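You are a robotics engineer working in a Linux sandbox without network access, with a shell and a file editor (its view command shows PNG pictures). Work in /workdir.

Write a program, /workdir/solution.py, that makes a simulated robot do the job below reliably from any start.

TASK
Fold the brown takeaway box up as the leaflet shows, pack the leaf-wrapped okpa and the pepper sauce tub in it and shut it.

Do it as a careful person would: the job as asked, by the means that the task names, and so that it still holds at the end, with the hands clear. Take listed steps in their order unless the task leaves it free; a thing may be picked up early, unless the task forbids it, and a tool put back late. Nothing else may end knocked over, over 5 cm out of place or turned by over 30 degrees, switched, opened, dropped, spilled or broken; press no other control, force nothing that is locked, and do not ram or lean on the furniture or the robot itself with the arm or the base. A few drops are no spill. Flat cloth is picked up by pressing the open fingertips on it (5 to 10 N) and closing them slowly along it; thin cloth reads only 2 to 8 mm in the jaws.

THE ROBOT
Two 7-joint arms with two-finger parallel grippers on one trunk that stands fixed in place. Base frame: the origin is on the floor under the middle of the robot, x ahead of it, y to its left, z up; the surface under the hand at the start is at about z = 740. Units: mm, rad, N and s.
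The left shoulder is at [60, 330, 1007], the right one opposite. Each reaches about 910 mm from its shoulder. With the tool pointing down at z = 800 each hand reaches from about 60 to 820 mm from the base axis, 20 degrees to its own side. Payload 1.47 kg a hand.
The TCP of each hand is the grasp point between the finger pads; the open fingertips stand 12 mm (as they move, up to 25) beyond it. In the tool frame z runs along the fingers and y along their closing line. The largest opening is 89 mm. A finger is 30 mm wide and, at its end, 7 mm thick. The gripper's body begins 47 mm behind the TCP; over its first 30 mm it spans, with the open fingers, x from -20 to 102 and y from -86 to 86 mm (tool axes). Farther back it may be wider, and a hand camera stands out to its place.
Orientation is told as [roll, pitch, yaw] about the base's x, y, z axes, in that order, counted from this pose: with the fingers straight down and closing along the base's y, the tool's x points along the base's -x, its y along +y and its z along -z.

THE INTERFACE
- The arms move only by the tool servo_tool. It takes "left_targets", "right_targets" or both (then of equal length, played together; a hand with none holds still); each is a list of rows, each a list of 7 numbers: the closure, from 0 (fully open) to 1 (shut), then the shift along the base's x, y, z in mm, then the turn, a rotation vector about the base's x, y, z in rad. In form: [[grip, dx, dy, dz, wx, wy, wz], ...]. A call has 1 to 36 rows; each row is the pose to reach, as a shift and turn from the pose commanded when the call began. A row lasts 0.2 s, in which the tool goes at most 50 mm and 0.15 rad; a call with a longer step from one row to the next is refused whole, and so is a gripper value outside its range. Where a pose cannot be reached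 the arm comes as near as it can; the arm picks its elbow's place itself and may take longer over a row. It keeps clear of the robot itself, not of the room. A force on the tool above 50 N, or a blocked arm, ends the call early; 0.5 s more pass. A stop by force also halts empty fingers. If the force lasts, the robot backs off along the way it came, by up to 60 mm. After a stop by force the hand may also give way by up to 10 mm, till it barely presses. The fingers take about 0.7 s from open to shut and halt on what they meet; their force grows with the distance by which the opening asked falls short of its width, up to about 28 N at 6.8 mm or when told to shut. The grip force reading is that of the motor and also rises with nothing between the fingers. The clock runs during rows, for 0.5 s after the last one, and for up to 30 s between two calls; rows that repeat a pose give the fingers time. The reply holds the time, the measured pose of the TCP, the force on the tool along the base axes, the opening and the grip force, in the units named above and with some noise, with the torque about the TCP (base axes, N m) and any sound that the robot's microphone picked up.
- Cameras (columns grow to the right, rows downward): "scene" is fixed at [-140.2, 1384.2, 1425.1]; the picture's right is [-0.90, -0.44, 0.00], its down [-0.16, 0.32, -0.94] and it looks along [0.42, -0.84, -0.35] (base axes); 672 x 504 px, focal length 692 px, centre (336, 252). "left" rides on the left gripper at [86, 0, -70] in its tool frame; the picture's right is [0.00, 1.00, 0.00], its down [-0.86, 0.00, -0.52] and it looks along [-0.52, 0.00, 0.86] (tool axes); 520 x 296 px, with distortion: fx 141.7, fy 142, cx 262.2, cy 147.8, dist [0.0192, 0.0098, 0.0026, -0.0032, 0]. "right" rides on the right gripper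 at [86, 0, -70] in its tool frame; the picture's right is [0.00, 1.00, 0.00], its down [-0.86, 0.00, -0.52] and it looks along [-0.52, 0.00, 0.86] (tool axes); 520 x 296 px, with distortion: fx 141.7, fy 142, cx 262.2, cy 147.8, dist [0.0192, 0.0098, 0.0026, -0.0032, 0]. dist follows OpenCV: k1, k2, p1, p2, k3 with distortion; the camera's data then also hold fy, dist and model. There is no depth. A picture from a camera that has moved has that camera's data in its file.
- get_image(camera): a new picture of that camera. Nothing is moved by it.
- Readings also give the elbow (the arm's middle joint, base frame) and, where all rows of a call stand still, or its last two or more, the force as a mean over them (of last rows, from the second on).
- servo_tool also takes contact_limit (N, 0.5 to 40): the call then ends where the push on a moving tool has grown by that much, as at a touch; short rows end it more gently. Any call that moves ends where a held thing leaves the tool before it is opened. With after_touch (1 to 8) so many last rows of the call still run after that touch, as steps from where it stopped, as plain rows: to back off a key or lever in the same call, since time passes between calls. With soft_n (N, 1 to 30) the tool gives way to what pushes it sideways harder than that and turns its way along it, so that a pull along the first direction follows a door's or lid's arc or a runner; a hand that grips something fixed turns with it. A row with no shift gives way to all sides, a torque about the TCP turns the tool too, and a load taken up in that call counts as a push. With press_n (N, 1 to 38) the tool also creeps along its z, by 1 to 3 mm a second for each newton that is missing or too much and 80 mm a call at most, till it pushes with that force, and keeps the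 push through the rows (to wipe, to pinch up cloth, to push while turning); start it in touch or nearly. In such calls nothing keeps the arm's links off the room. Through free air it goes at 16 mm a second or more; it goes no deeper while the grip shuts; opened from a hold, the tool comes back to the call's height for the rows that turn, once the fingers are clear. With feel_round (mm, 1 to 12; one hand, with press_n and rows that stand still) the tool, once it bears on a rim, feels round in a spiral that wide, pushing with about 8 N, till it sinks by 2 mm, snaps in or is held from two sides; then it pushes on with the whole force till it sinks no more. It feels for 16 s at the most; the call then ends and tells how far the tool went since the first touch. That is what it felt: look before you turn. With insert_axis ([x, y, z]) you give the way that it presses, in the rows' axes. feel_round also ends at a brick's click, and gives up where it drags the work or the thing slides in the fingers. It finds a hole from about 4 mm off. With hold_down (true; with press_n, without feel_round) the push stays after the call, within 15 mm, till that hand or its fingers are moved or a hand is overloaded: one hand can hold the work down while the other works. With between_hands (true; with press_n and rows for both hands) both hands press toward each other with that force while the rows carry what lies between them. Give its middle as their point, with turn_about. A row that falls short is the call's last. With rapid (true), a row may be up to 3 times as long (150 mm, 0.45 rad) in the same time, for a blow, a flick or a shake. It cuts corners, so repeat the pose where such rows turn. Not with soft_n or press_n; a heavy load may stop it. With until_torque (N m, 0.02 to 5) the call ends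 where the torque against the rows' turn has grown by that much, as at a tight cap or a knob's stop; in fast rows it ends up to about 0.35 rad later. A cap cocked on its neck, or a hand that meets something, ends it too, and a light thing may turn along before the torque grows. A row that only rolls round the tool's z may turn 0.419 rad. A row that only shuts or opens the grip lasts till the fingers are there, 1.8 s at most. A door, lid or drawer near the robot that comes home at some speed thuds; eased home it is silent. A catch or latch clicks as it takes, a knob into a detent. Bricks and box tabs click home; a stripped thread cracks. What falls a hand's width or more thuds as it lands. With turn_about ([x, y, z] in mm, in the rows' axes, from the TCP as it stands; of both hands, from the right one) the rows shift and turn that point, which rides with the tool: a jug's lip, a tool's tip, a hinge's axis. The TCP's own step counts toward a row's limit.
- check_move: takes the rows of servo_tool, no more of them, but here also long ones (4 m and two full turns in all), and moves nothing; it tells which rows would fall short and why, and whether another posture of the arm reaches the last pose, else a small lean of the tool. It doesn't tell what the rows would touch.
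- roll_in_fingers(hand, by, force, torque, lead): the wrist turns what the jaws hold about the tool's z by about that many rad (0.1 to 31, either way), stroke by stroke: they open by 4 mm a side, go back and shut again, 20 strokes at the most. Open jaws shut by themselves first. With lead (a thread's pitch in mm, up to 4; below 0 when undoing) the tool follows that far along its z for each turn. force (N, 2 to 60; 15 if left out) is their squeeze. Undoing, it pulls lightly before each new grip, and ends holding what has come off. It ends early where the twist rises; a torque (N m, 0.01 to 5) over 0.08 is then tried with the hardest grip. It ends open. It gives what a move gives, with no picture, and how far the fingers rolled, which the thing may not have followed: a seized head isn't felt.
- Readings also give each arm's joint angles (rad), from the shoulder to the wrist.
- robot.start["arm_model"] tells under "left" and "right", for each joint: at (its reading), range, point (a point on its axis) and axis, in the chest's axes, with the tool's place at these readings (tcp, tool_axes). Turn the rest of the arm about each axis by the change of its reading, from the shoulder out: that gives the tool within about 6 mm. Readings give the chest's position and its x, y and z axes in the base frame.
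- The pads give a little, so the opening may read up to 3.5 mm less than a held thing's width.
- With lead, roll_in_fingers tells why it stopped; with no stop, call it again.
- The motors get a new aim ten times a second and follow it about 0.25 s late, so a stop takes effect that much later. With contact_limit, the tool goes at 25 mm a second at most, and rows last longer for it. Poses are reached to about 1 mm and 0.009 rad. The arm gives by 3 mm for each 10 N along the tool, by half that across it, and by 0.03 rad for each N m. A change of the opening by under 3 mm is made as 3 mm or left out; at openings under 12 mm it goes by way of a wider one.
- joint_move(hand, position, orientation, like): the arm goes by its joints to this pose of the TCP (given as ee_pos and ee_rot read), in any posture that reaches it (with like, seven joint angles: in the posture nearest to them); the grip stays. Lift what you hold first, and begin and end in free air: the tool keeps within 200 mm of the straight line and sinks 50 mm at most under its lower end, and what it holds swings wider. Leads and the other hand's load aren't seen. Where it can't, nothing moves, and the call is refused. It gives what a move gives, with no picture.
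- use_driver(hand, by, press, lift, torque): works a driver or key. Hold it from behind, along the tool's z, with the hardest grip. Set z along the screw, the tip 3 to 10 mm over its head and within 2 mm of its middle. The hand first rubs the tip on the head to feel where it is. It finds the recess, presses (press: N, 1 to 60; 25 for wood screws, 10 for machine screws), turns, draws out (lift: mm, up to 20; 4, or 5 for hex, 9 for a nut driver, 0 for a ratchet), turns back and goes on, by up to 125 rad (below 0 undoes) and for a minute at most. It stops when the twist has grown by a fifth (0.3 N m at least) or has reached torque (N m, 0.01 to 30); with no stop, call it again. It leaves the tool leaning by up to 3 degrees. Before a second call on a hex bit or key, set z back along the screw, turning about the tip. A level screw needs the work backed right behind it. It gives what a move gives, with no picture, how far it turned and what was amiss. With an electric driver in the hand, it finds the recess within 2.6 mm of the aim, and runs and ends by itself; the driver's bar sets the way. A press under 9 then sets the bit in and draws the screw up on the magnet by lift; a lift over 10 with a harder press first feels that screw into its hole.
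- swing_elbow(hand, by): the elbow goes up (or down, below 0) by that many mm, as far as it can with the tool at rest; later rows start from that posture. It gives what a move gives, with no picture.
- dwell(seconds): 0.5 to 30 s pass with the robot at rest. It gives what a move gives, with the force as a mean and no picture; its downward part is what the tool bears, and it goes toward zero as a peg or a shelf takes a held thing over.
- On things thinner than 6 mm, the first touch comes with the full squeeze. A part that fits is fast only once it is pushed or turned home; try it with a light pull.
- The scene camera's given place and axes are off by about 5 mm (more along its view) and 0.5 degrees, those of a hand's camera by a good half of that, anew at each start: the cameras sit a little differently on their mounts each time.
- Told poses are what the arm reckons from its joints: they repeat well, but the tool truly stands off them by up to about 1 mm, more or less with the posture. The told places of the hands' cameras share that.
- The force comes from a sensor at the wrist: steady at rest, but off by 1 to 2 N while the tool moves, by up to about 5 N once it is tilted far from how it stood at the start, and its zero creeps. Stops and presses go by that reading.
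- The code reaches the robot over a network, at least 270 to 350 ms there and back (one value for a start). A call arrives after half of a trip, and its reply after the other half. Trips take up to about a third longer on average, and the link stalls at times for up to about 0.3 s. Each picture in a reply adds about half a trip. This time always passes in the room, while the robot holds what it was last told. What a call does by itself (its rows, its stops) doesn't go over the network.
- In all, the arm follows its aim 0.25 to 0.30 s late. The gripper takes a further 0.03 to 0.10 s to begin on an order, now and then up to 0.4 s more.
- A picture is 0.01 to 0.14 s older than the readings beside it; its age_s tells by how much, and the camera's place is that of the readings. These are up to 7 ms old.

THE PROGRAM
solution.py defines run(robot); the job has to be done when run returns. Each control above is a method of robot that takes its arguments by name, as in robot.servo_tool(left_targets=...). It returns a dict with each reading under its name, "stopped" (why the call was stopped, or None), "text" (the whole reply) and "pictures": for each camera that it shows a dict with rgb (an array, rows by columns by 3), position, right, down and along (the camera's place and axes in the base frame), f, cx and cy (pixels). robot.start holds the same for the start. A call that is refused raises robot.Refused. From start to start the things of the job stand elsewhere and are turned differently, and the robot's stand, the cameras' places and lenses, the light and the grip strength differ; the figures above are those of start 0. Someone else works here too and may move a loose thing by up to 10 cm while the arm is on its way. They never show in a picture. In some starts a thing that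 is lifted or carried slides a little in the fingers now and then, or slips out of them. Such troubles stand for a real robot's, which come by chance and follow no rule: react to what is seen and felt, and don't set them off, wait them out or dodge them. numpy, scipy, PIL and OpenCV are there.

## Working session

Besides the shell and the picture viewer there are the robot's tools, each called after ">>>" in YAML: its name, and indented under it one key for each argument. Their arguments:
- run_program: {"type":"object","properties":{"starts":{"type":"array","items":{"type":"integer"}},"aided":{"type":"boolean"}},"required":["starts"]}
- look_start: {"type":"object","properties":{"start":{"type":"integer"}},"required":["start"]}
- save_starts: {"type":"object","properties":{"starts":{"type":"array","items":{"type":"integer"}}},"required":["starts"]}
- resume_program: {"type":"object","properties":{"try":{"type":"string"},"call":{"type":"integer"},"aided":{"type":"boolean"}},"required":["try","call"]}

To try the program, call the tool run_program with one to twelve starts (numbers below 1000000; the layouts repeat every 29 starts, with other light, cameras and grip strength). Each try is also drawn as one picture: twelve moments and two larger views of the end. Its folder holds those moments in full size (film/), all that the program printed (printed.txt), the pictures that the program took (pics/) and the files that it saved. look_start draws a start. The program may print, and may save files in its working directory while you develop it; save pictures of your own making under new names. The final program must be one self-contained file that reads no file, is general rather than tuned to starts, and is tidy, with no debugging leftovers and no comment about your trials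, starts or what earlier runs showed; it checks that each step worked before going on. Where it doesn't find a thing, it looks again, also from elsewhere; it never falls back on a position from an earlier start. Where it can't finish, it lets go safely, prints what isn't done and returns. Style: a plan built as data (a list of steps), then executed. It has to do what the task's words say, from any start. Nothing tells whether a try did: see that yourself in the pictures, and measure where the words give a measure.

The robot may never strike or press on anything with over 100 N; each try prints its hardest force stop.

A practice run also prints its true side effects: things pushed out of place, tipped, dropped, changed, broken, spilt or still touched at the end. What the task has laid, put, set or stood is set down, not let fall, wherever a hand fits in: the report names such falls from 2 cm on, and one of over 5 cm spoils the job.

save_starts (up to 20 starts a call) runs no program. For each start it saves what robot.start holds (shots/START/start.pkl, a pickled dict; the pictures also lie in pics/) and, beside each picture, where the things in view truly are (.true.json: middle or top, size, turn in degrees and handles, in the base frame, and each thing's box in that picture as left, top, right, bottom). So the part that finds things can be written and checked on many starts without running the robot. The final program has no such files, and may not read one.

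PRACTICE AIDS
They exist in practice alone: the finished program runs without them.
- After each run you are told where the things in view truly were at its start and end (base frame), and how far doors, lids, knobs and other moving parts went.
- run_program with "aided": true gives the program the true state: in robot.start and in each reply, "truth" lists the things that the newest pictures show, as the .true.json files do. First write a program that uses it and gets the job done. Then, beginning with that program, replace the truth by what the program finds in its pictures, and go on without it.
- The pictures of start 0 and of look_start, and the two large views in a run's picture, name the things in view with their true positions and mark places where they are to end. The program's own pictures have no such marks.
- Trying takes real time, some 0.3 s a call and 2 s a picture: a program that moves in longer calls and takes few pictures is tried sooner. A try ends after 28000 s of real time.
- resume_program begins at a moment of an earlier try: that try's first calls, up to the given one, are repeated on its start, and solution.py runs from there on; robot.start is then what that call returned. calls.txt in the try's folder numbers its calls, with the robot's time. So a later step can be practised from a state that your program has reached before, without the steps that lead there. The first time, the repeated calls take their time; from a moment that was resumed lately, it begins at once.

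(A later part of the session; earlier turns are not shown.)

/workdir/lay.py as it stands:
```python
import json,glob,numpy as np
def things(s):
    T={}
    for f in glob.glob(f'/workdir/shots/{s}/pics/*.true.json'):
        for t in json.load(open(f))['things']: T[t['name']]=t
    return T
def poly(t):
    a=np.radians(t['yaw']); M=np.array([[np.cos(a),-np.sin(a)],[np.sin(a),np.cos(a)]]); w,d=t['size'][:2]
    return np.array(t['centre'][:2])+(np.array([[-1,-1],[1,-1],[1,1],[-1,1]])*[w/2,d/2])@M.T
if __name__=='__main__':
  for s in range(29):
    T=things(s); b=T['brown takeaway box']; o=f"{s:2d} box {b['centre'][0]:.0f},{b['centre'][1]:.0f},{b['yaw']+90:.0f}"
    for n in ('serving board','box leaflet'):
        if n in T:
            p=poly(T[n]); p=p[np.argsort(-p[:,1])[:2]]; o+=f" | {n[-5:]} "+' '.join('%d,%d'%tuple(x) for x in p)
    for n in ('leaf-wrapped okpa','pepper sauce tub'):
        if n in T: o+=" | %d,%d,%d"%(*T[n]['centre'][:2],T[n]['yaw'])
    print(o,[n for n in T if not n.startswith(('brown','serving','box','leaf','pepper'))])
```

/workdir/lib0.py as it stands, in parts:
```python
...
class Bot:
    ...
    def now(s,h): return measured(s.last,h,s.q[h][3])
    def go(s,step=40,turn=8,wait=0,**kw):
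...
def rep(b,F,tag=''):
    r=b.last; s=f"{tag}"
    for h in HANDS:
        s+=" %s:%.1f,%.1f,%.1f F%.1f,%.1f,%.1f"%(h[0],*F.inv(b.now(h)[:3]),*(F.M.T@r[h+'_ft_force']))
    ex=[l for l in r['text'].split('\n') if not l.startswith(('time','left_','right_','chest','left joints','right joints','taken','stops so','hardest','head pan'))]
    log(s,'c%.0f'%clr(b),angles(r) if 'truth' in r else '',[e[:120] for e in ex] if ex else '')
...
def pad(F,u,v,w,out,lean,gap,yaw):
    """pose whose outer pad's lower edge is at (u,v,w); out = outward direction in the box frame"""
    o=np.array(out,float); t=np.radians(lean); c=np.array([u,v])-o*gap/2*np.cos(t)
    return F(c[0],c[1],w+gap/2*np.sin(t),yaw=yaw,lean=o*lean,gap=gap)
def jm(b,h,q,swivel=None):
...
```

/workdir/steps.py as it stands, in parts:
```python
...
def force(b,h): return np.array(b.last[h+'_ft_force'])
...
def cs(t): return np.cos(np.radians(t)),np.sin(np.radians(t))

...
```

```bash
cd /workdir; cat lib0.py kin.py
```

```text
import numpy as np, json, pickle
from scipy.spatial.transform import Rotation as Rot
from PIL import Image
R0=np.diag([-1.,1.,-1.]); X,Y,Z=np.eye(3); HANDS=('left','right')
def rpy2R(r): return Rot.from_euler('xyz',r).as_matrix()@R0
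def rot(axis,deg):
    a=np.array(axis,float); return Rot.from_rotvec(a/np.linalg.norm(a)*np.radians(deg)).as_matrix()
def log(*a):
    with open('log.txt','a') as f: print(*a,file=f)
_A=np.linspace(0,0.9,91); _GAP=2*(35+35.465*np.cos(_A)-42.039*np.sin(_A)-26)
def tiplen(gap):
    a=np.interp(-gap,-_GAP,_A); return 35.465*np.sin(a)+42.039*np.cos(a)-29.9
# pose vector: tip x,y,z, yaw, lean x, lean y (deg, way the top leans), gap
def axes(q): return Rot.from_rotvec(np.radians([-q[5],q[4],0])).as_matrix()@rot(Z,q[3])@R0
def tcp(q): return q[:3]-axes(q)[:,2]*tiplen(q[6])
def measured(r,h,near):
    R=rpy2R(r[h+'_ee_rot']); up=-R[:,2]; t=np.arccos(np.clip(up[2],-1,1)); lean=np.degrees(t)*up[:2]/max(np.linalg.norm(up[:2]),1e-9)
    M=Rot.from_rotvec(np.radians([lean[1],-lean[0],0])).as_matrix()@R@R0; yaw=np.degrees(np.arctan2(M[1,0],M[0,0]))
    yaw=near+(yaw-near+180)%360-180; gap=r[h+'_finger_gap']
    return np.array([*(np.array(r[h+'_ee_pos'])-up*tiplen(gap)),yaw,*lean,gap])
class Bot:
    def __init__(s,robot):
        s.r=robot; s.last=robot.start; s.q={}
        for h in HANDS:
            j=s.last[h+'_joint angles']; sg=1 if h=='left' else -1
            p=s.last[h+'_ee_pos']; s.q[h]=measured(s.last,h,np.degrees(np.arctan2(p[1]-330*sg,p[0]-60)+sg*(j[6]+2.8)))
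            if s.q[h][6]<1.5: s.q[h][6]=0
    def now(s,h): return measured(s.last,h,s.q[h][3])
    def go(s,step=40,turn=8,wait=0,**kw):
        way={h:np.atleast_2d(kw.pop(h)) for h in HANDS if h in kw}
        n=max(len(w) for w in way.values()); rows={h:[] for h in way}; cur={h:s.q[h] for h in way}
        for i in range(n):
            nx={h:w[min(i,len(w)-1)] for h,w in way.items()}
            m=1
            for h in way:
                d=nx[h]-cur[h]; m=max(m,np.linalg.norm(d[:3])/step,np.hypot(d[3],np.linalg.norm(d[4:6]))/min(turn,7.5))
            m=int(np.ceil(m))
            for h in way: rows[h]+=[cur[h]+(nx[h]-cur[h])*k/m for k in range(1,m+1)]
            cur=nx
        for h in way: rows[h]+=[rows[h][-1]]*wait
        N=len(next(iter(rows.values())))
        for a in range(0,N,36):
            args={h+'_targets':[[float(np.clip(1-q[6]/89,0,1)),*map(float,tcp(q)-tcp(s.q[h])),*map(float,Rot.from_matrix(axes(q)@axes(s.q[h]).T).as_rotvec())] for q in rows[h][a:a+36]] for h in way}
            s.last=s.r.servo_tool(**args,**kw); before=dict(s.q)
            for h in way: s.q[h]=rows[h][a:a+36][-1]
            st=s.last['stopped']
            if st and "row's line" in st:
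                k=int(st.split('row ')[1].split()[0])
                for h in way:
                    path=[before[h]]+rows[h][a:a+36]; m=s.now(h)[:3]; best=None
                    for j in range(max(0,k-4),k):
                        A,B=path[j],path[j+1]; d=(B-A)[:3]; t=np.clip((m-A[:3])@d/max(d@d,1e-9),0,1); q=A+t*(B-A)
                        if best is None or np.linalg.norm(q[:3]-m)<=best[0]: best=(np.linalg.norm(q[:3]-m),q)
                    s.q[h]=best[1]
                break
            if st or 'press_n' in kw:
                if st: log('stopped:',st)
                for h in way: s.q[h]=np.r_[s.now(h)[:6],s.q[h][6]]
                break
            if 'out of reach' in s.last['text']:
                log(s.last['text']); raise SystemExit
        return s.last
    def pic(s,*cams):
        for c in cams: r=s.r.get_image(camera=c)
        return r
def truth(r): return {t['name'].replace('brown takeaway box ',''):t for t in r['truth']}
def angles(r):
    T=truth(r); s=' '.join(f"{''.join(w[0] for w in n.split()).upper()}={t['now']:.0f}" for n,t in sorted(T.items()) if abs(t.get('now',0))>1.6)
    b=T.get('brown takeaway box')
    return s+(" box=%d,%d,%d,%d,t%d"%(*b['centre'],b['yaw'],b['tilt']) if b else '')
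class Frame:
    def __init__(s,o,psi): s.o=np.array([o[0],o[1],740.]); s.M=rot(Z,psi); s.psi=psi
    def P(s,u,v,w): return s.o+s.M@np.array([u,v,w])
    def inv(s,p): return s.M.T@(np.array(p)-s.o)
    def __call__(s,u,v,w,yaw=0,lean=(0,0),gap=0): return np.array([*s.P(u,v,w),yaw+s.psi,*(s.M[:2,:2]@lean),gap])
def true_frame(r):
    T=truth(r); b=T['brown takeaway box']; return Frame(b['centre'],b['yaw']+90)
def rep(b,F,tag=''):
    r=b.last; s=f"{tag}"
    for h in HANDS:
        s+=" %s:%.1f,%.1f,%.1f F%.1f,%.1f,%.1f"%(h[0],*F.inv(b.now(h)[:3]),*(F.M.T@r[h+'_ft_force']))
    ex=[l for l in r['text'].split('\n') if not l.startswith(('time','left_','right_','chest','left joints','right joints','taken','stops so','hardest','head pan'))]
    log(s,'c%.0f'%clr(b),angles(r) if 'truth' in r else '',[e[:120] for e in ex] if ex else '')
def side(h): return 1 if h=='left' else -1
def other(h): return 'left' if h=='right' else 'right'
def pad(F,u,v,w,out,lean,gap,yaw):
    """pose whose outer pad's lower edge is at (u,v,w); out = outward direction in the box frame"""
    o=np.array(out,float); t=np.radians(lean); c=np.array([u,v])-o*gap/2*np.cos(t)
    return F(c[0],c[1],w+gap/2*np.sin(t),yaw=yaw,lean=o*lean,gap=gap)
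def jm(b,h,q,swivel=None):
    a=b.arm[h]; j=a.ik(q,(30 if h=='left' else 10) if swivel is None else swivel)
    if j is None: log('NO IK',h,q); raise SystemExit
    try: b.last=b.r.joint_move(hand=h,position=tcp(q).tolist(),orientation=Rot.from_matrix(axes(q)@R0).as_euler('xyz').tolist(),like=j.tolist())
    except b.r.Refused as e:
        log('JM refused',h,np.round(b.last[h+'_joint angles'],2),np.round(j,2)); b.go(**{h:q},wait=2); return
    g=b.q[h][6]; b.q[h]=q.copy(); b.q[h][6]=g; b.q[h][:3]=tcp(q)+axes(q)[:,2]*tiplen(g)
    if b.last['stopped']: log('JM stopped',b.last['stopped']); raise SystemExit
    if abs(g-q[6])>1: b.go(**{h:q},wait=3)
def up(q,d): return q+np.r_[0,0,d,0,0,0,0]
def clr(b): return clearance(*[b.arm[h].balls(np.array(b.last[h+'_joint angles']),b.q[h][6]) for h in HANDS])
def start(robot):
    b=Bot(robot); b.arm={h:Arm(ARMS,h) for h in HANDS}; return b
class Arm:
    def __init__(s,start,h):
        m=start['arm_model'][h]; c=np.array(start['chest position']); s.h=h; s.side=1 if h=='left' else -1
        s.at=np.array(m['at']); s.lo,s.hi=np.array(m['range']).T
        s.pt=np.array(m['point'])+c; s.ax=np.array(m['axis']); s.ax/=np.linalg.norm(s.ax,axis=1)[:,None]
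        s.tcp=np.array(m['tcp'])+c; s.R=np.array(m['tool_axes']).T
    def fk(s,j):
        M=np.eye(3); t=np.zeros(3); P=np.zeros((7,3)); A=np.zeros((7,3))
        for i in range(7):
            P[i]=M@s.pt[i]+t; a=A[i]=M@s.ax[i]; d=j[i]-s.at[i]
            K=np.array([[0,-a[2],a[1]],[a[2],0,-a[0]],[-a[1],a[0],0]]); T=np.eye(3)+np.sin(d)*K+(1-np.cos(d))*K@K
            t=T@(t-P[i])+P[i]; M=T@M
        return M@s.tcp+t,M@s.R,P,A
    def ik(s,q,swivel=0,seed=None):
        """joints for pose q with the elbow swung outward by swivel degrees"""
        p,R=tcp(q),axes(q); sh=s.pt[0]
        d=p-R[:,2]*247-sh; az=np.arctan2(d[1],d[0]); out=np.array([-np.sin(az),np.cos(az),0])*s.side
        n=out*np.cos(np.radians(swivel))-np.cross(d/np.linalg.norm(d),out*s.side)*np.sin(np.radians(swivel))
        best=None
        for j in ([seed] if seed is not None else s.seeds(q,az,np.hypot(*d[:2]),swivel)):
            j=np.array(j,float)
            for it in range(60):
                e,M,P,A=s.fk(j)
                err=np.r_[(p-e)/200,Rot.from_matrix(R@M.T).as_rotvec(),-(P[3]-sh)@n/200]
                if np.abs(err).max()<2e-3: break
                J=np.vstack([np.cross(A,e-P).T/200,A.T,np.cross(A,P[3]-P)@n/200*(np.arange(7)<3)])
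                dj=J.T@np.linalg.solve(J@J.T+1e-3*np.eye(7),err); j+=dj*min(1,0.4/np.abs(dj).max())
            else: continue
            j[[0,2,4,6]]=(j[[0,2,4,6]]+np.pi)%(2*np.pi)-np.pi
            m=min((j-s.lo).min(),(s.hi-j).min())
            if m>0 and abs(j[2])<1.9 and P[3][2]>sh[2] and (best is None or min(m,0.5)>min(best[0],0.5)): best=(m,j)
        return None if best is None else best[1]
    def seeds(s,q,az,r,swivel):
        j7=s.side*np.radians(q[3])-s.side*az+s.j7off
        return [[-s.side*az+a,b,c,d,0,1.3,j7] for a,b,c,d in ((0,0.5,0,1.7),(-0.8,0.5,0.8,2),(0.8,-0.5,-0.8,2.2),(1.5,-0.5,-1.5,2.2))]
    j7off=-3.14
    def balls(s,j,gap):
        e,M,P,A=s.fk(j); H=hand_balls(gap); out=[np.c_[e+H[:,:3]@M.T,H[:,3]]]
        for a,b,r,n in ((P[0]-[0,0,267],P[0],68,5),(P[0],P[3],68,6),(P[3],P[4],58,8),(P[4],e-M[:,2]*247,55,2)):
            out.append(np.c_[np.linspace(a,b,n),np.full(n,r)])
        return np.vstack(out)
def hand_balls(gap):
    t=tiplen(gap); g=gap/2
    B=[(0,0,-205,48),(0,0,-165,42),(0,0,-70,28),(94,0,-78,21),(68,0,-98,11),(48,0,-112,11)]
    for k in (-1,1):
        B+=[(0,k*12,-125,37),(0,k*24,-97,33),(0,k*38,-70,25),(0,k*(g+26),t-61,17),(0,k*(g+61)/2,-68,20),(0,k*(g+9),t-38,16)]
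        B+=[(x,k*(g+5),t-z,8) for x in (-8,8) for z in (8,20)]
    return np.array(B,float)
def clearance(A,B): return (np.linalg.norm(A[:,None,:3]-B[None,:,:3],axis=2)-A[:,None,3]-B[None,:,3]).min()
ARMS={'arm_model': {'left': {'at': [1.39173, -0.66619, -0.78051, 2.09858, -0.44855, 1.55125, -2.40245], 'range': [[-3.05433, 3.05433], [-2.02458, 2.05949], [-3.05433, 3.05433], [-0.05236, 3.15905], [-3.05433, 3.05433], [-1.65806, 3.10669], [-3.05433, 3.05433]], 'point': [[60.0, 330.0, 0.0], [60.0, 330.0, 0.0], [27.7, 508.2, 230.4], [69.3, 485.9, 253.4], [346.2, 279.6, 317.5], [346.2, 279.6, 317.5], [402.5, 228.2, 220.7]], 'axis': [[0.0, 0.0, -1.0], [0.984, 0.1782, 0.0], [0.1101, -0.6081, -0.7862], [0.6006, 0.671, -0.4349], [-0.7396, 0.6728, 0.0166], [0.6729, 0.7397, -0.0014], [-0.0012, 0.003, 1.0]], 'slides': [False, False, False, False, False, False, False], 'tcp': [402.7, 227.7, 70.9], 'tool_axes': [[-1.0, -0.001, -0.0012], [-0.001, 1.0, -0.003], [0.0012, -0.003, -1.0]]}, 'right': {'at': [0.51749, 0.00925, 0.07784, 1.83975, -0.00052, 1.29277, -2.54591], 'range': [[-3.05433, 3.05433], [-2.02458, 2.05949], [-3.05433, 3.05433], [-0.05236, 3.15905], [-3.05433, 3.05433], [-1.65806, 3.10669], [-3.05433, 3.05433]], 'point': [[60.0, -330.0, 0.0], [60.0, -330.0, 0.0], [62.4, -328.7, 293.0], [105.8, -299.2, 292.5], [396.1, -102.6, 273.0], [396.1, -102.6, 273.0], [459.0, -59.9, 176.0]], 'axis': [[0.0, 0.0, 1.0], [-0.4947, 0.8691, 0.0], [0.0081, 0.0046, 1.0], [-0.5608, 0.828, 0.0007], [0.796, 0.5394, -0.2746], [-0.5609, 0.8279, 0.0002], [-0.0002, 0.0001, -1.0]], 'slides': [False, False, False, False, False, False, False], 'tcp': [459.0, -59.9, 26.2], 'tool_axes': [[-1.0, 0.0002, 0.0002], [0.0002, 1.0, 0.0001], [-0.0002, 0.0001, -1.0]]}}, 'chest position': [0.1, -0.0, 1006.9]}
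```

```bash
cd /workdir; cat steps.py e.py
```

```text
def drop(q):
    """how far the lowest fingertip corner lies under the tip point"""
    R=axes(q); return abs(R[2,0])*15+abs(R[2,1])*(q[6]/2+2)
def force(b,h): return np.array(b.last[h+'_ft_force'])
def press(b,h,n):
    f0=force(b,h)[2]; b.go(**{h:up(b.q[h],-9)},step=4,wait=2)
    for i in range(4):
        f=force(b,h)[2]-f0
        if abs(f-n)<3: break
        k=max(1.2,f/max(b.now(h)[2]-b.q[h][2],1)); b.go(**{h:up(b.q[h],-np.clip((n-f)/k,-6,8))},step=4,wait=2)
def hold(b,h,q,n=24):
    q=up(q,drop(q)+2.8); jm(b,h,up(q,110)); b.go(**{h:[up(q,15),up(q,5)]},wait=2); press(b,h,n)
def release(b,h,d=130):
    b.go(**{h:[up(b.q[h],25),up(b.q[h],d)]})
def cs(t): return np.cos(np.radians(t)),np.sin(np.radians(t))

def dwell(b,t): b.last=b.r.dwell(seconds=t)

def catch_edge(b,h,F,c,o,L,yaw):
    c=np.array(c,float); o=np.array(o,float)
    P=lambda d,w,lean=5,gap=44: pad(F,*(c+o*d),w,o,lean,gap,yaw)
    jm(b,h,P(L+6,90))
    for k in range(3):
        b.go(**{h:[P(L+6,25),P(L+6,6)]},wait=2); f0=force(b,h)
        b.go(**{h:[P(L+6,-0.7-k*.5),P(L-10,-0.7-k*.5)]},step=2,wait=1); rep(b,F,' in')
        b.go(**{h:[P(L-10,1),P(L*cs(np.degrees(np.arcsin(14/L)))[0]-9,14)]},step=3,wait=1); rep(b,F,' up')
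        if (force(b,h)-f0)@F.M@np.r_[o,0]>3: return P
        b.go(**{h:P(L-9,25)})
    raise SystemExit
def lift_edge(b,h,F,c,o,L,yaw,upto=52):
    P=catch_edge(b,h,F,c,o,L,yaw)
    b.go(**{h:[P(L*cs(t)[0]-9,0.5+(L-3)*cs(t)[1]) for t in np.arange(35,np.degrees(np.arcsin(14/L)),-2.5)[::-1]]}); rep(b,F,' arc35')
    b.go(**{h:[P(L-7,L*.52),P(L+8,L*.3),P(L+8,1.5),P(L+1,1.5)]},step=10,wait=1); rep(b,F,' back')
    arc=lambda t: P(L*cs(t)[0]-np.interp(t,[12,20,35,60],[3,7,7,3]),max(1.5,(L-3)*cs(t)[1]-8))
    b.go(**{h:[arc(t) for t in np.arange(16,upto+1,4)]}); rep(b,F,f' arc{upto}')
    return P
def fold_flap(b,h,F,c,o,L,yaw,over,r=40,lean2=28):
    P=lift_edge(b,h,F,c,o,L,yaw)
    A=lambda t: P(r*cs(t)[0]+1.4*cs(t)[1],1.4+r*cs(t)[1]-1.4*cs(t)[0],np.interp(t,[70,120],[5,lean2]))
    b.go(**{h:[A(t) for t in np.linspace(70,over,12)]}); dwell(b,9); rep(b,F,' over')
    b.go(**{h:[A(t) for t in np.linspace(over,over*0.5,6)]},wait=1); rep(b,F,' off')
    release(b,h)
def fold_side(b,h,over=135):
    s=side(h); F=true_frame(b.last); o=other(h)
    hq=F(0,-45,0,yaw=-180,lean=(0,-28)) if s>0 else F(0,45,0,yaw=180,lean=(0,10))
    hold(b,o,hq); rep(b,F,'hold'); F=true_frame(b.last)
    fold_flap(b,h,F,(0,s*91.5),(0,s),50.2,180*s,over)
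    release(b,o); rep(b,F,'done')
def wall_grip(F,s,z,gap,sig=87,u=0): return F(u,s*(91.5+z*cs(sig)[0]),1.4+z*cs(sig)[1],yaw=180*s,lean=(0,s*(90-sig)),gap=gap)
def pinch_side(b,h,F):
    s=side(h); jm(b,h,wall_grip(F,s,130,40)); b.go(**{h:wall_grip(F,s,16,40)},wait=1); b.go(**{h:[wall_grip(F,s,16,g) for g in (30,20,10,0)]},wait=4); rep(b,F,'pinch')
def unpinch(b,h):
    q=b.q[h].copy(); q[6]=30; b.go(**{h:q},wait=3); q=q.copy(); q[:3]-=axes(q)[:,2]*120; b.go(**{h:q})
def shift(b,G):
    F=true_frame(b.last); pinch_side(b,'left',F)
    b.go(left=[wall_grip(F,1,17.5,0),wall_grip(G,1,17.5,0)],step=15,turn=4,wait=2); rep(b,G,'moved'); unpinch(b,'left')
def fold_ear(b,h,F,k,sig=82,over=160,first=True):
    s=side(h); c,n_=cs(sig); e=np.array([0,s*c,n_]); n=np.array([0,-s*n_,c]); U=np.array([k,0,0.]); o=np.array([k*73.2,s*91.5,1.4])
    def E(a,m,z=22,r=40,back=0):
        ca,sa=cs(a); p=o+e*z+(U*ca+n*sa)*r+(U*sa-n*ca)*(1.4+back)+U*15+n*12*m
        return F(*p,yaw=180*s,lean=(0,s*(90-sig)))
    (jm(b,h,E(0,-1,80,back=12)) if first else b.go(**{h:E(0,-1,80,back=12)}))
    b.go(**{h:[E(0,-1,back=12)]}); 
    b.go(**{h:[E(a,-1) for a in range(0,91,10)]+[E(a,1) for a in np.linspace(90,over,8)]},step=8); dwell(b,8); rep(b,F,' ear')
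    b.go(**{h:[E(a,1) for a in np.linspace(over,100,4)]+[E(100,1,80)]}); rep(b,F,' off')
def fold_ears(b,h):
    o=other(h); F=true_frame(b.last); pinch_side(b,o,F); F=true_frame(b.last)
    fold_ear(b,h,F,-1); fold_ear(b,h,F,1,first=False)
    release(b,h,40); unpinch(b,o); rep(b,F,'done')
def two(F,outer,inner,yaw):
    """hand closing along u with the pads' lower edges at outer=(u,w) and inner=(u,w)"""
    a,c=np.array(outer,float),np.array(inner,float); d=c-a; m=(a+c)/2
    return F(m[0],0,m[1],yaw=yaw,lean=(-np.degrees(np.arctan2(d[1],d[0])),0),gap=np.hypot(*d))
def kink_front(b,F):
    L=105.4; P=catch_edge(b,'right',F,(-76.6,0),(-1,0),L,-270)
    b.go(right=[P(L-13,14)]+[P(50+54*cs(t)[0]-13,50*cs(t)[1]) for t in range(25,66,5)],step=3); rep(b,F,'kink')
    b.go(right=[P(L-10,45),P(L+10,45),P(L+10,70)]); rep(b,F,'off')
def roll_front(b,F):
    h='right'; yaw=-270
    def I(u,w,lean=0,gap=50):
        c,s=cs(lean); q=F(u-gap/2*c,0,w-gap/2*s,yaw=yaw,lean=(-lean,0),gap=gap); return q
    def B(d,w,lean=25,gap=0): return I(-76.6-d-7*cs(lean)[0],w-7*cs(lean)[1],lean,gap)
    b.go(right=[B(125,70),B(125,9)],wait=2)
    b.go(right=[B(96,9),B(91,22),B(82,38)],step=5); rep(b,F,' a30')
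    b.go(right=[B(65,58),B(44,73)],step=6); rep(b,F,' a60')
    b.go(right=[B(21,80,20),B(0,83,15,20)],step=6); rep(b,F,' a90')
    b.go(right=[B(-14,82,15,40),B(-27,77,15,47)],step=5); rep(b,F,' roll1')
    b.go(right=[B(-38,66,18,47)],step=4); rep(b,F,' roll2'); b.pic('right')
    for be,lam in ((0,20),(15,14),(30,8),(45,5),(60,3),(75,1)):
        c,s=cs(be); p=(-69.8+34*c+1.4*s+1,51.4-34*s+1.4*c); g=(p[0]+79)/cs(lam)[0]
        b.go(right=I(*p,lam,g),step=4,wait=2); rep(b,F,f' be{be} gap{b.last["right_finger_gap"]}')
    b.go(right=F(-73.2,0,14,yaw=yaw,gap=0),step=4,wait=5); rep(b,F,f' shut gap{b.last["right_finger_gap"]}')
    b.go(right=F(-73.2,0,14,yaw=yaw,gap=40),wait=3); rep(b,F,' open'); b.go(right=[up(b.q[h],60),F(-130,-40,130,yaw=yaw,gap=40)])
def run(robot):
    b=start(robot); F=true_frame(b.last)
    jm(b,'left',F(0,200,200,yaw=180))
    fold_side(b,'left',154)
    b.go(right=F(0,-220,150,yaw=-180,lean=(0,-10)))
    shift(b,Frame((420,230),10)); F=true_frame(b.last)
    fold_side(b,'right',154)
    b.go(right=F(0,-170,150,yaw=-180,lean=(0,-10)))
    fold_ears(b,'right')
    fold_ears(b,'left')
    F=true_frame(b.last)
    b.go(right=F(0,-160,140,yaw=-180,lean=(0,-10)))
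    shift(b,Frame((490,210),10)); F=true_frame(b.last)
    jm(b,'right',F(-190,-60,130,yaw=-270,gap=44))
    hold(b,'left',F(35,0,0,yaw=270,lean=(20,0)),28); F=true_frame(b.last); rep(b,F,'hold')
    kink_front(b,F); F=true_frame(b.last)
    roll_front(b,F); release(b,'left'); rep(b,F,'done'); b.pic('scene','left','right')
```

```bash
cd /workdir; ls runs runs/028_start20 v | head -100; cat runs/028_start20/calls.txt | cut -c1-200 | head -30; cat shots/20/pics/*scene.true.json | head -c 3500
```

```text
runs:
003_start10
004_start10
005_start21
006_start21
007_start21
008_start21
009_start21
010_start21
011_start21
012_start21
013_start20
014_start20
015_start20
016_start20
017_start20
018_start20
019_start20
020_start20
021_start20
022_start20
023_start20
024_start20
025_start20
026_start20
027_start20
028_start20

runs/028_start20:
calls.txt
film
film.png
log.txt
pics
printed.txt
solution.py

v:
a.png
m1.png
m2.png
1 4.4 s joint_move
2 6.8 s servo_tool
3 10.7 s joint_move
4 13.0 s servo_tool
5 15.1 s servo_tool
6 16.9 s servo_tool
7 18.6 s servo_tool
8 20.2 s servo_tool
9 21.8 s joint_move
10 23.9 s servo_tool
11 25.7 s servo_tool
12 29.9 s servo_tool
13 31.2 s servo_tool
14 32.3 s servo_tool
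15 34.0 s servo_tool
16 37.7 s servo_tool
17 40.0 s servo_tool
18 41.1 s servo_tool
19 42.7 s servo_tool
20 46.4 s servo_tool
21 48.7 s servo_tool
22 49.8 s servo_tool
{"time_s": 0.0, "things": [{"name": "brown takeaway box", "centre": [411.0, 222.0, 741.0], "size": [183.0, 153.0, 3.0], "yaw": -59.0, "tilt": 0, "foot_top_z": [740.0, 743.0], "box": [250, 208, 334, 275]}, {"name": "leaf-wrapped okpa", "centre": [367.0, -87.0, 765.0], "size": [115.0, 53.0, 32.0], "yaw": -25.0, "tilt": 1, "foot_top_z": [748.0, 781.0], "box": [391, 249, 428, 292]}, {"name": "brown takeaway box inside", "top": [412.0, 223.0, 743.0], "size": [156.0, 116.0], "yaw": -59.0}, {"name": "pepper sauce tub", "centre": [326.0, -164.0, 764.0], "size": [53.0, 53.0, 31.0], "yaw": -28.0, "tilt": 0, "foot_top_z": [749.0, 780.0], "box": [430, 278, 455, 302]}, {"name": "serving board", "centre": [347.0, -124.0, 744.0], "size": [170.0, 180.0, 9.0], "yaw": -28.0, "tilt": 0, "foot_top_z": [740.0, 749.0], "box": [372, 240, 473, 334]}, {"name": "brown takeaway box right front ear", "centre": [383.0, 69.0, 741.0], "handles": [[361.0, 61.0, 741.0]], "moves": "turns", "axis": [-0.52, 0.86, 0.0], "pivot": [408.0, 84.0, 741.0], "now": -0.0, "shut_open": [90.0, 0.0], "box": [335, 246, 357, 271]}, {"name": "box leaflet", "centre": [703.0, -167.0, 873.0], "size": [420.0, 193.0, 265.0], "yaw": -86.0, "tilt": 0, "foot_top_z": [740.0, 1005.0], "box": [372, 77, 568, 211]}, {"name": "brown takeaway box right side", "centre": [471.0, 122.0, 741.0], "moves": "turns", "axis": [-0.86, -0.52, 0.0], "pivot": [458.0, 144.0, 741.0], "now": 0.0, "shut_open": [90.0, 0.0], "box": [316, 204, 352, 252]}, {"name": "brown takeaway box front wall", "centre": [323.0, 170.0, 741.0], "moves": "turns", "axis": [-0.52, 0.86, 0.0], "pivot": [345.0,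 183.0, 741.0], "now": -0.0, "shut_open": [90.0, 0.0], "box": [264, 253, 341, 293]}, {"name": "brown takeaway box back wall", "centre": [498.0, 275.0, 741.0], "moves": "turns", "axis": [0.52, -0.86, 0.0], "pivot": [476.0, 262.0, 741.0], "now": -0.0, "shut_open": [90.0, 0.0], "box": [246, 195, 315, 226]}, {"name": "brown takeaway box left side", "centre": [350.0, 322.0, 741.0], "moves": "turns", "axis": [0.86, 0.52, 0.0], "pivot": [363.0, 300.0, 741.0], "now": 0.0, "shut_open": [90.0, 0.0], "box": [232, 227, 263, 280]}, {"name": "brown takeaway box wall top", "centre": [299.0, 155.0, 741.0], "moves": "turns", "axis": [-0.52, 0.86, 0.0], "pivot": [302.0, 157.0, 741.0], "now": -0.0, "shut_open": [90.0, 0.0], "box": [270, 269, 340, 294]}, {"name": "brown takeaway box left front ear", "centre": [263.0, 269.0, 741.0], "handles": [[248.0, 249.0, 741.0]], "moves": "turns", "axis": [-0.52, 0.86, 0.0], "pivot": [287.0, 285.0, 741.0], "now": -0.0, "shut_open": [90.0, 0.0], "box": [244, 274, 268, 300]}, {"name": "brown takeaway box left back ear", "centre": [437.0, 374.0, 741.0], "handles": [[461.0, 377.0, 741.0]], "moves": "turns", "axis": [0.52, -0.86, 0.0], "pivot": [413.0, 360.0, 741.0], "now": 0.0, "shut_open": [90.0, 0.0], "box": [230, 211, 249, 232]}, {"name": "brown takeaway box inner wall", "centre": [275.0, 140.0, 741.0], "handles": [[261.0, 132.0, 741.0]], "moves": "turns", "axis": [-0.52, 0.86, 0.0], "pivot": [296.0, 153.0, 741.0], "now": -0.0, "shut_open": [90.0, 0.0], "box": [271, 272, 346, 312]}, {"name": "brown takeaway box right back ear", "centre": [557.0, 175.0, 741.0], "handles": [[574.0, 189.0, 741.0]], "moves": "turns", "axis": [0.52, -0.86, 0.0], "pivot": [534.0, 159.0, 741.0], "now": 0.0, "shut_open": [90.0, 0.0], "box": [310, 190, 332, 208]}]}
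```

View /workdir/start0/pics/000_scene.png

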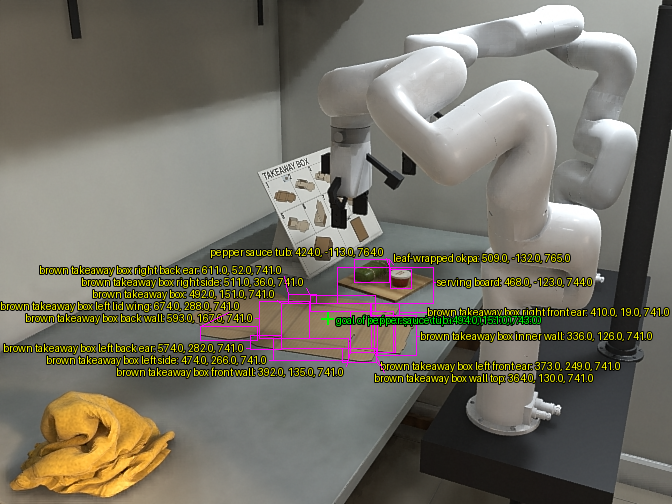

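View /workdir/runs/028_start20/film.png

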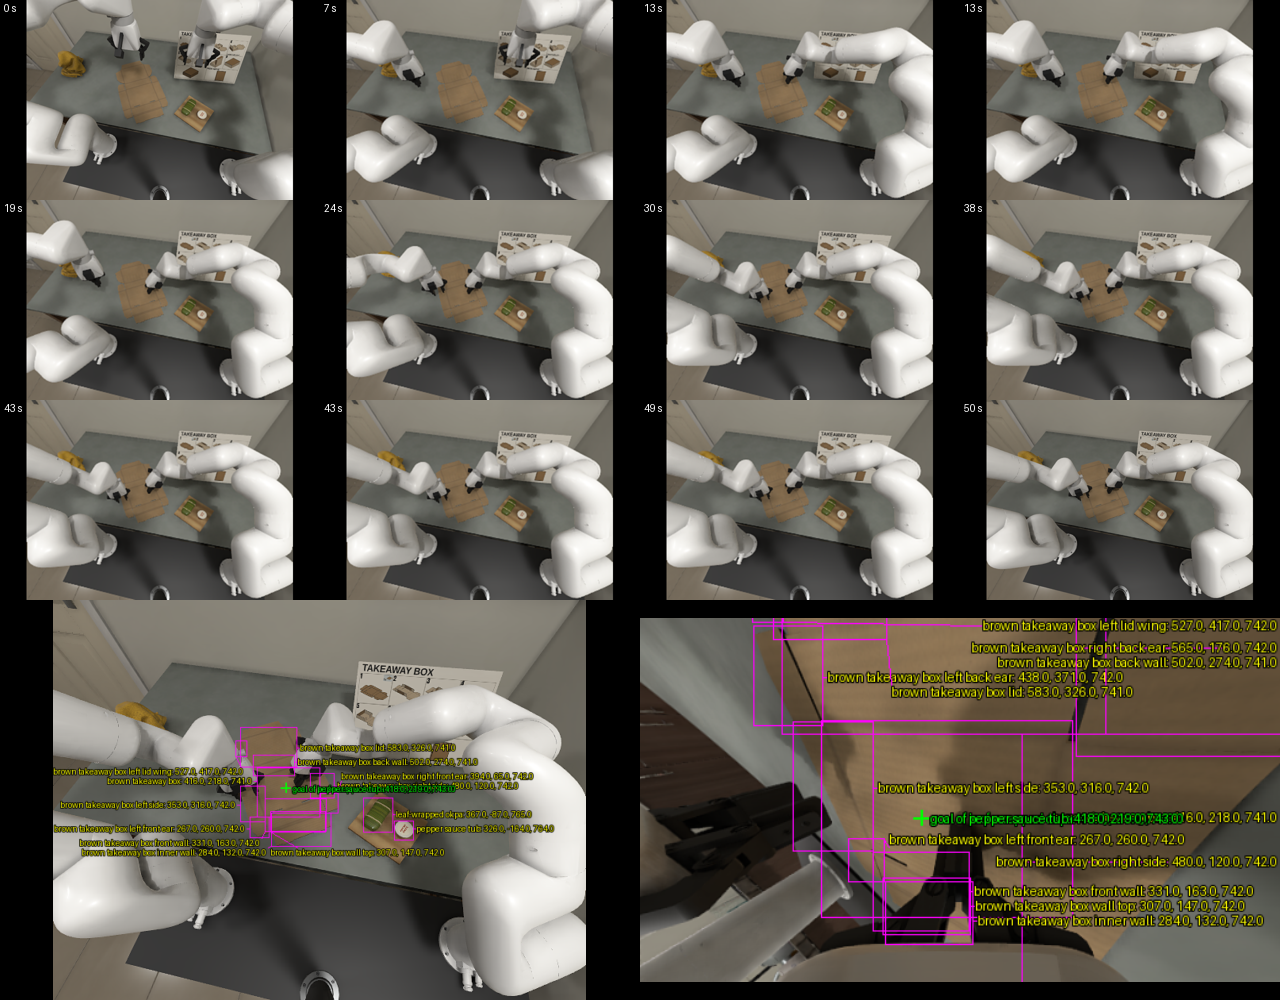

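```bash
cd /workdir; cat runs/028_start20/printed.txt | head; ls runs/019_start20 runs/019_start20/pics runs/027_start20/pics; cat runs/019_start20/log.txt | head -30;  python lay.py | head -40
```

```text
runs/019_start20:
calls.txt
film
film.png
log.txt
pics
printed.txt
solution.py

runs/019_start20/pics:
000_left.json
000_left.png
000_right.json
000_right.png
000_scene.json
000_scene.png
110_scene.json
110_scene.png
111_left.json
111_left.png

runs/027_start20/pics:
113_left.json
113_left.png
146_right.json
146_right.png
158_scene.json
158_scene.png
159_left.json
159_left.png
160_right.json
160_right.png
hold l:-0.4,199.8,200.5 F0.1,0.4,0.1 r:2.7,-44.5,3.4 F-9.0,-4.4,23.5 c237  box=412,224,741,-59,t0 
 in l:-0.0,116.4,2.2 F-1.0,14.6,5.5 r:1.8,-45.8,3.5 F-6.4,-4.3,22.3 c91  box=413,224,741,-59,t0 
 arc35 l:-0.6,107.2,29.1 F-0.6,13.9,3.7 r:2.5,-47.2,3.3 F-5.9,-5.2,22.3 c80 LS=32 box=414,223,741,-58,t0 
 back l:-0.5,120.4,3.8 F-0.2,0.1,0.1 r:2.7,-47.1,3.4 F-5.8,-4.9,22.3 c97 LS=10 box=414,223,741,-58,t0 
 arc52 l:-0.1,99.8,32.2 F-0.5,10.0,4.4 r:2.8,-47.3,3.3 F-5.5,-5.3,22.1 c73 LS=48 box=414,223,741,-58,t0 
 over l:1.0,45.0,42.3 F1.3,1.7,3.2 r:3.1,-47.1,3.4 F-4.7,-4.4,21.9 c49 LS=131 box=414,223,741,-58,t0 
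 off l:-0.2,86.1,40.6 F-0.3,0.1,-0.1 r:3.2,-47.0,3.4 F-4.3,-3.8,21.7 c59 LS=77 box=414,223,741,-58,t0 
done l:0.8,85.6,169.3 F0.1,0.8,-0.2 r:-2.1,-46.0,118.9 F-0.2,0.1,0.3 c59 LS=77 box=413,223,741,-59,t0 
pinch l:0.6,95.2,17.5 F-0.2,1.2,2.2 r:-2.4,-219.9,149.5 F0.1,0.3,0.1 c259 LS=76 box=412,223,742,-59,t0 
moved l:-0.3,96.3,17.9 F-0.1,0.5,-0.6 r:68.5,-211.8,149.5 F-0.4,0.2,0.1 c260 LS=76 box=418,231,742,-80,t0 
hold l:0.2,45.1,2.9 F-9.4,4.0,25.5 r:69.8,-213.2,149.8 F-0.3,-0.0,-0.1 c212 LS=76 box=419,230,741,-80,t0 
 in l:0.8,46.1,2.9 F-6.9,3.4,23.2 r:0.4,-117.8,2.2 F-2.8,-9.5,3.4 c62 LS=76 box=420,231,741,-80,t0 
 arc35 l:1.3,46.5,2.9 F-6.2,3.8,23.3 r:1.1,-109.7,27.9 F-1.1,-10.3,0.9 c50 LS=76 RS=31 box=421,231,741,-80,t0 
 back l:1.6,46.7,2.9 F-5.7,3.9,22.9 r:-0.3,-120.4,3.7 F-0.3,-0.0,-0.1 c66 LS=76 RS=10 box=421,231,741,-80,t0 
 arc52 l:2.2,47.2,2.9 F-4.7,4.3,22.2 r:0.7,-103.0,31.5 F-1.4,-8.9,3.4 c44 LS=76 RS=45 box=422,232,741,-80,t0 
 over l:2.3,46.7,3.1 F-4.3,3.9,21.8 r:1.0,-46.1,44.4 F0.7,-1.6,2.4 c19 LS=76 RS=128 box=422,232,741,-80,t0 
 off l:2.4,46.7,3.1 F-3.8,3.7,21.5 r:-0.4,-87.1,39.5 F-0.3,0.1,-0.2 c28 LS=76 RS=76 box=422,232,741,-80,t0 
done l:-1.6,46.1,126.7 F-0.3,0.7,0.4 r:1.2,-86.8,169.0 F-0.4,-0.2,-0.2 c28 LS=76 RS=76 box=422,232,741,-80,t0 
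pinch l:0.3,95.4,17.6 F-1.5,0.8,2.8 r:-3.0,-170.4,149.8 F-0.5,-0.0,-0.5 c215 LS=76 RS=76 box=421,232,741,-80,t0 
 ear l:1.7,95.1,17.4 F-0.5,0.9,4.4 r:-51.6,-71.9,29.8 F-0.7,0.6,-0.1 c103 LS=76 RFE=148 RS=64 box=422,232,741,-80,t0 
 off l:1.6,95.2,17.4 F0.7,0.2,3.9 r:-83.4,-64.2,92.6 F-0.5,-0.1,-0.5 c124 LS=76 RFE=87 RS=64 box=421,232,742,-80,t0 
 ear l:1.5,95.0,17.3 F0.0,0.0,4.2 r:50.9,-71.6,29.7 F-0.4,0.3,0.6 c102 LS=76 RBE=148 RFE=87 RS=64 box=421,232,742,-80,t0 
 off l:1.6,95.0,17.3 F0.5,0.0,3.1 r:82.8,-63.8,92.7 F-0.7,-0.2,-0.2 c123 LS=76 RBE=88 RFE=87 RS=64 box=421,232,742,-80,t0 
done l:0.8,124.7,134.0 F-0.4,-0.0,0.2 r:82.6,-64.0,132.2 F-0.4,-0.2,-0.2 c133 LS=76 RBE=88 RFE=87 RS=64 box=421,232,742,-80,t0 
pinch l:0.6,124.7,133.8 F-0.3,0.4,0.2 r:0.2,-95.2,17.6 F-0.7,0.3,2.0 c159 LS=76 RBE=88 RFE=87 RS=76 box=420,232,741,-80,t0 
 ear l:-50.7,72.1,29.9 F-0.3,0.2,1.0 r:1.2,-95.5,17.5 F0.1,0.5,0.9 c104 LFE=149 LS=65 RBE=88 RFE=87 RS=76 box=421,232,742,-80,t0 
 off l:-82.8,63.9,92.5 F0.3,0.6,-0.2 r:1.1,-95.7,17.5 F-0.5,-0.7,1.8 c125 LFE=88 LS=65 RBE=88 RFE=87 RS=76 box=420,232,741,-80,t0 
 ear l:51.5,71.5,29.7 F-0.3,0.2,0.8 r:1.1,-95.5,17.5 F-0.5,0.7,0.3 c102 LBE=150 LFE=88 LS=66 RBE=88 RFE=87 RS=76 box=420,232,742,-80,t0 
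 off l:82.9,63.7,92.2 F-0.2,0.2,0.1 r:1.2,-95.7,17.5 F-1.3,-0.8,2.1 c123 LBE=89 LFE=88 LS=65 RBE=88 RFE=87 RS=76 box=420,232,741,-80,t0 
done l:82.8,64.4,132.9 F-0.1,0.4,0.0 r:0.3,-124.9,133.4 F-0.9,-0.1,-0.2 c135 LBE=89 LFE=88 LS=65 RBE=88 RFE=87 RS=76 box=420,232,741,-80,t0 
 0 box 492,151,9 | board 399,-19 574,-60 | 509,-132,-100 | 424,-113,-103 []
 1 box 605,177,121 | board 518,-54 398,-174 | aflet 786,30 971,-22 | 551,-208,-132 | 490,-146,-135 []
 2 box 504,182,25 | board 455,-42 615,-124 | 459,-139,66 | 537,-179,63 []
 3 box 533,140,40 | board 375,-25 542,-92 | 466,-154,-109 | 386,-121,-112 []
 4 box 435,120,60 | board 390,-154 528,-269 | aflet 717,-16 901,-73 | 437,-304,-127 | 370,-248,-130 []
 5 box 537,27,-2 | board 547,-158 377,-167 | 465,-211,6 | 469,-298,3 []
 6 box 364,241,-9 | board 411,73 251,-8 | aflet 630,100 823,90 | 407,-24,-60 | 330,-64,-63 []
 7 box 480,283,80 | board 278,-38 457,-45 | aflet 649,126 829,57 | 323,-125,91 | 410,-128,88 []
 8 box 487,133,31 | board 481,-119 309,-172 | aflet 637,-111 828,-138 | 380,-239,110 | 463,-214,107 []
 9 box 428,228,33 | board 533,-7 354,-20 | aflet 824,26 631,23 | 408,-102,97 | 495,-96,94 []
10 box 539,119,-1 | board 444,-128 612,-151 | 510,-270,175 | 522,-184,172 []
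11 box 401,245,-4 | board 359,81 193,11 | aflet 497,30 690,27 | 271,-49,116 | 352,-15,113 []
12 box 466,180,18 | board 378,-61 543,-102 | 428,-210,169 | 450,-125,166 []
13 box 441,136,-11 | board 244,-79 423,-97 | 283,-168,87 | 370,-178,84 []
14 box 521,270,-6 | board 387,10 556,-7 | aflet 890,116 700,83 | 467,-46,-3 | 458,-133,-6 []
15 box 471,168,-19 | board 309,-17 439,-126 | 344,-108,-37 | 288,-175,-40 []
16 box 406,77,85 | 502,-212,-78 | 416,-226,-81 []
17 box 471,73,9 | board 317,-170 479,-249 | aflet 611,-125 802,-155 | 323,-268,67 | 402,-306,64 []
18 box 515,93,20 | board 542,-118 387,-190 | 486,-198,28 | 522,-277,25 []
19 box 362,29,-5 | board 339,-132 484,-238 | aflet 601,-145 794,-152 | 396,-279,-123 | 325,-228,-126 []
20 box 411,222,31 | board 314,-4 464,-84 | aflet 784,49 592,35 | 367,-87,-25 | 326,-164,-28 []
21 box 535,137,13 | board 401,-72 283,-194 | aflet 593,-130 786,-140 | 437,-225,-131 | 375,-165,-134 []
22 box 507,116,-18 | board 479,-69 613,-190 | aflet 830,-80 1017,-127 | 459,-165,51 | 524,-223,48 []
23 box 443,226,-15 | board 462,38 315,-46 | 455,-119,-147 | 412,-43,-150 []
24 box 379,38,1 | board 368,-133 211,-200 | aflet 643,-143 827,-200 | 309,-212,26 | 342,-292,23 []
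25 box 392,147,3 | board 402,-27 225,-58 | aflet 471,-5 664,-12 | 288,-135,103 | 373,-119,100 []
26 box 415,167,-11 | board 324,-1 497,-51 | 429,-120,-103 | 345,-96,-106 []
27 box 439,40,12 | board 433,-131 282,-208 | aflet 723,-108 540,-168 | 380,-212,30 | 420,-290,27 []
28 box 430,87,-2 | board 413,-141 250,-187 | aflet 677,-148 491,-198 | 346,-211,19 | 370,-295,16 []
```

```bash
cd /workdir; python - <<'E'
s=open('steps.py').read()
a=s.index('def catch_edge'); z=s.index('def fold_flap')
new='''def seek(b,h,pose,x,axis,n,f0,tol=1.5):
    """move along pose(x) (x falling) till the force along axis is n; returns x"""
    for i in range(6):
        b.go(**{h:pose(x)},step=2,wait=2); f=(force(b,h)-f0)@axis
        if abs(f-n)<tol: break
        x-=np.clip((n-f)/2.5,-3,3 if f>1 else 1.5)
    return x
def catch_edge(b,h,F,c,o,L,yaw,n=10):
    c=np.array(c,float); o=np.array(o,float); O=F.M@np.r_[o,0]
    P=lambda d,w,lean=5,gap=44: pad(F,*(c+o*d),w,o,lean,gap,yaw)
    jm(b,h,P(L+6,90))
    b.go(**{h:[P(L+6,25),P(L+6,5)]},wait=2); f0=force(b,h)
    w=seek(b,h,lambda w:P(L+6,w),0.5,Z,2.5,f0,1.2); rep(b,F,f' down{w:.1f}')
    d=seek(b,h,lambda d:P(d,w),L-4,O,n,f0); rep(b,F,f' in{L-d:.1f}')
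    b.go(**{h:[P(d,w+2),P(d+L*(cs(np.degrees(np.arcsin(14/L)))[0]-1),14)]},step=3,wait=1); rep(b,F,' up')
    if (force(b,h)-f0)@O>3: return P,L-d
    raise SystemExit
def lift_edge(b,h,F,c,o,L,yaw,upto=52):
    P,pre=catch_edge(b,h,F,c,o,L,yaw)
    b.go(**{h:[P(L*cs(t)[0]-pre,0.5+(L-3)*cs(t)[1]) for t in np.arange(35,np.degrees(np.arcsin(14/L)),-2.5)[::-1]]}); rep(b,F,' arc35')
    b.go(**{h:[P(L-7,L*.52),P(L+8,L*.3),P(L+8,1.5),P(L+1,1.5)]},step=10,wait=1); rep(b,F,' back')
    arc=lambda t: P(L*cs(t)[0]-np.interp(t,[12,20,35,60],[3,7,7,3]),max(1.5,(L-3)*cs(t)[1]-8))
    b.go(**{h:[arc(t) for t in np.arange(16,upto+1,4)]}); rep(b,F,f' arc{upto}')
    return P
'''
s=s[:a]+new+s[z:]
s=s.replace("L=105.4; P=catch_edge(b,'right',F,(-76.6,0),(-1,0),L,-270)","L=105.4; P,pre=catch_edge(b,'right',F,(-76.6,0),(-1,0),L,-270,11)")
open('steps.py','w').write(s)
s=open('lib0.py').read()
s=s.replace("for h in way: s.q[h]=np.r_[s.now(h)[:6],s.q[h][6]]\n                break\n            if 'out","for h in (HANDS if st and '50 N' in st else way): s.q[h]=np.r_[s.now(h)[:6],s.q[h][6]]\n                if st and '50 N' in st: raise SystemExit\n                break\n            if 'out")
open('lib0.py','w').write(s)
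E
./B
```

```text
(no output)
```

>>> run_program:
  starts: [20]
  aided: true

```text
start 20: the program ran to its end; ended at 348 s after 141 calls; force stops 0; side effects: order box front is still touched; order box inner is still touched; picture: runs/029_start20/film.png
truly, at the start (base frame, mm): brown takeaway box middle [411.0, 222.0, 741.0], turned -59.0 degrees; leaf-wrapped okpa middle [367.0, -87.0, 765.0], turned -25.0 degrees; brown takeaway box inside top [412.0, 223.0, 743.0], turned -59.0 degrees; pepper sauce tub middle [326.0, -164.0, 764.0], turned -28.0 degrees; serving board middle [347.0, -124.0, 744.0], turned -28.0 degrees; brown takeaway box right front ear middle [383.0, 69.0, 741.0], turned to -0.0 degrees (shut 90.0, open 0.0); box leaflet middle [703.0, -167.0, 873.0], turned -86.0 degrees; brown takeaway box right side middle [471.0, 122.0, 741.0], turned to 0.0 degrees (shut 90.0, open 0.0); brown takeaway box front wall middle [323.0, 170.0, 741.0], turned to -0.0 degrees (shut 90.0, open 0.0); brown takeaway box back wall middle [498.0, 275.0, 741.0], turned to -0.0 degrees (shut 90.0, open 0.0); brown takeaway box left side middle [350.0, 322.0, 741.0], turned to 0.0 degrees (shut 90.0, open 0.0); brown takeaway box wall top middle [299.0, 155.0, 741.0], turned to -0.0 degrees (shut 90.0, open 0.0); brown takeaway box left front ear middle [263.0, 269.0, 741.0], turned to -0.0 degrees (shut 90.0, open 0.0); brown takeaway box left back ear middle [437.0, 374.0, 741.0], turned to 0.0 degrees (shut 90.0, open 0.0); brown takeaway box inner wall middle [275.0, 140.0, 741.0], turned to -0.0 degrees (shut 90.0, open 0.0); brown takeaway box right back ear middle [557.0, 175.0, 741.0], turned to 0.0 degrees (shut 90.0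, open 0.0)
truly, at the end (base frame, mm): brown takeaway box middle [416.0, 156.0, 824.0], turned -80.0 degrees; leaf-wrapped okpa middle [367.0, -87.0, 765.0], turned -25.0 degrees; brown takeaway box inside top [418.0, 156.0, 825.0], turned -80.0 degrees; pepper sauce tub middle [326.0, -164.0, 764.0], turned -28.0 degrees; brown takeaway box inner wall middle [379.0, 149.0, 898.0], turned to 104.6 degrees (shut 90.0, open 0.0); brown takeaway box wall top middle [359.0, 146.0, 912.0], turned to 17.3 degrees (shut 90.0, open 0.0); brown takeaway box front wall middle [353.0, 145.0, 884.0], turned to 72.6 degrees (shut 90.0, open 0.0); brown takeaway box right front ear middle [374.0, 85.0, 880.0], turned to 88.6 degrees (shut 90.0, open 0.0); brown takeaway box left front ear middle [352.0, 208.0, 880.0], turned to 88.6 degrees (shut 90.0, open 0.0); brown takeaway box left back ear middle [481.0, 232.0, 813.0], turned to 88.5 degrees (shut 90.0, open 0.0); brown takeaway box right side middle [444.0, 68.0, 847.0], turned to 89.8 degrees (shut 90.0, open 0.0); brown takeaway box left side middle [411.0, 248.0, 846.0], turned to 89.8 degrees (shut 90.0, open 0.0); brown takeaway box back wall middle [506.0, 172.0, 779.0], turned to 2.7 degrees (shut 90.0, open 0.0); brown takeaway box right back ear middle [504.0, 107.0, 813.0], turned to 86.8 degrees (shut 90.0, open 0.0); brown takeaway box lid middle [598.0, 189.0, 758.0], turned to 15.5 degrees (shut 90.0, open 0.0); brown takeaway box left lid wing middle [582.0, 294.0, 757.0], turned to 0.3 degrees (shut 90.0, open 0.0)
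truly, parts that move: brown takeaway box right front ear turns from 90 (shut) to 0 (open) degrees: -0 at the start, -26.2 to 148.1 on the way, 88.6 at the end; brown takeaway box right side turns from 90 (shut) to 0 (open) degrees: 0 at the start, 0 to 145.6 on the way, 89.8 at the end; brown takeaway box front wall turns from 90 (shut) to 0 (open) degrees: -0 at the start, -0.1 to 90.6 on the way, 72.6 at the end; brown takeaway box back wall turns from 90 (shut) to 0 (open) degrees: -0 at the start, -4.3 to 2.7 on the way, 2.7 at the end; brown takeaway box left side turns from 90 (shut) to 0 (open) degrees: 0 at the start, 0 to 146.7 on the way, 89.8 at the end; brown takeaway box wall top turns from 90 (shut) to 0 (open) degrees: -0 at the start, -0 to 56.4 on the way, 17.3 at the end; brown takeaway box left front ear turns from 90 (shut) to 0 (open) degrees: -0 at the start, -27.9 to 151.6 on the way, 88.6 at the end; brown takeaway box left back ear turns from 90 (shut) to 0 (open) degrees: 0 at the start, -27.9 to 153.7 on the way, 88.5 at the end
```

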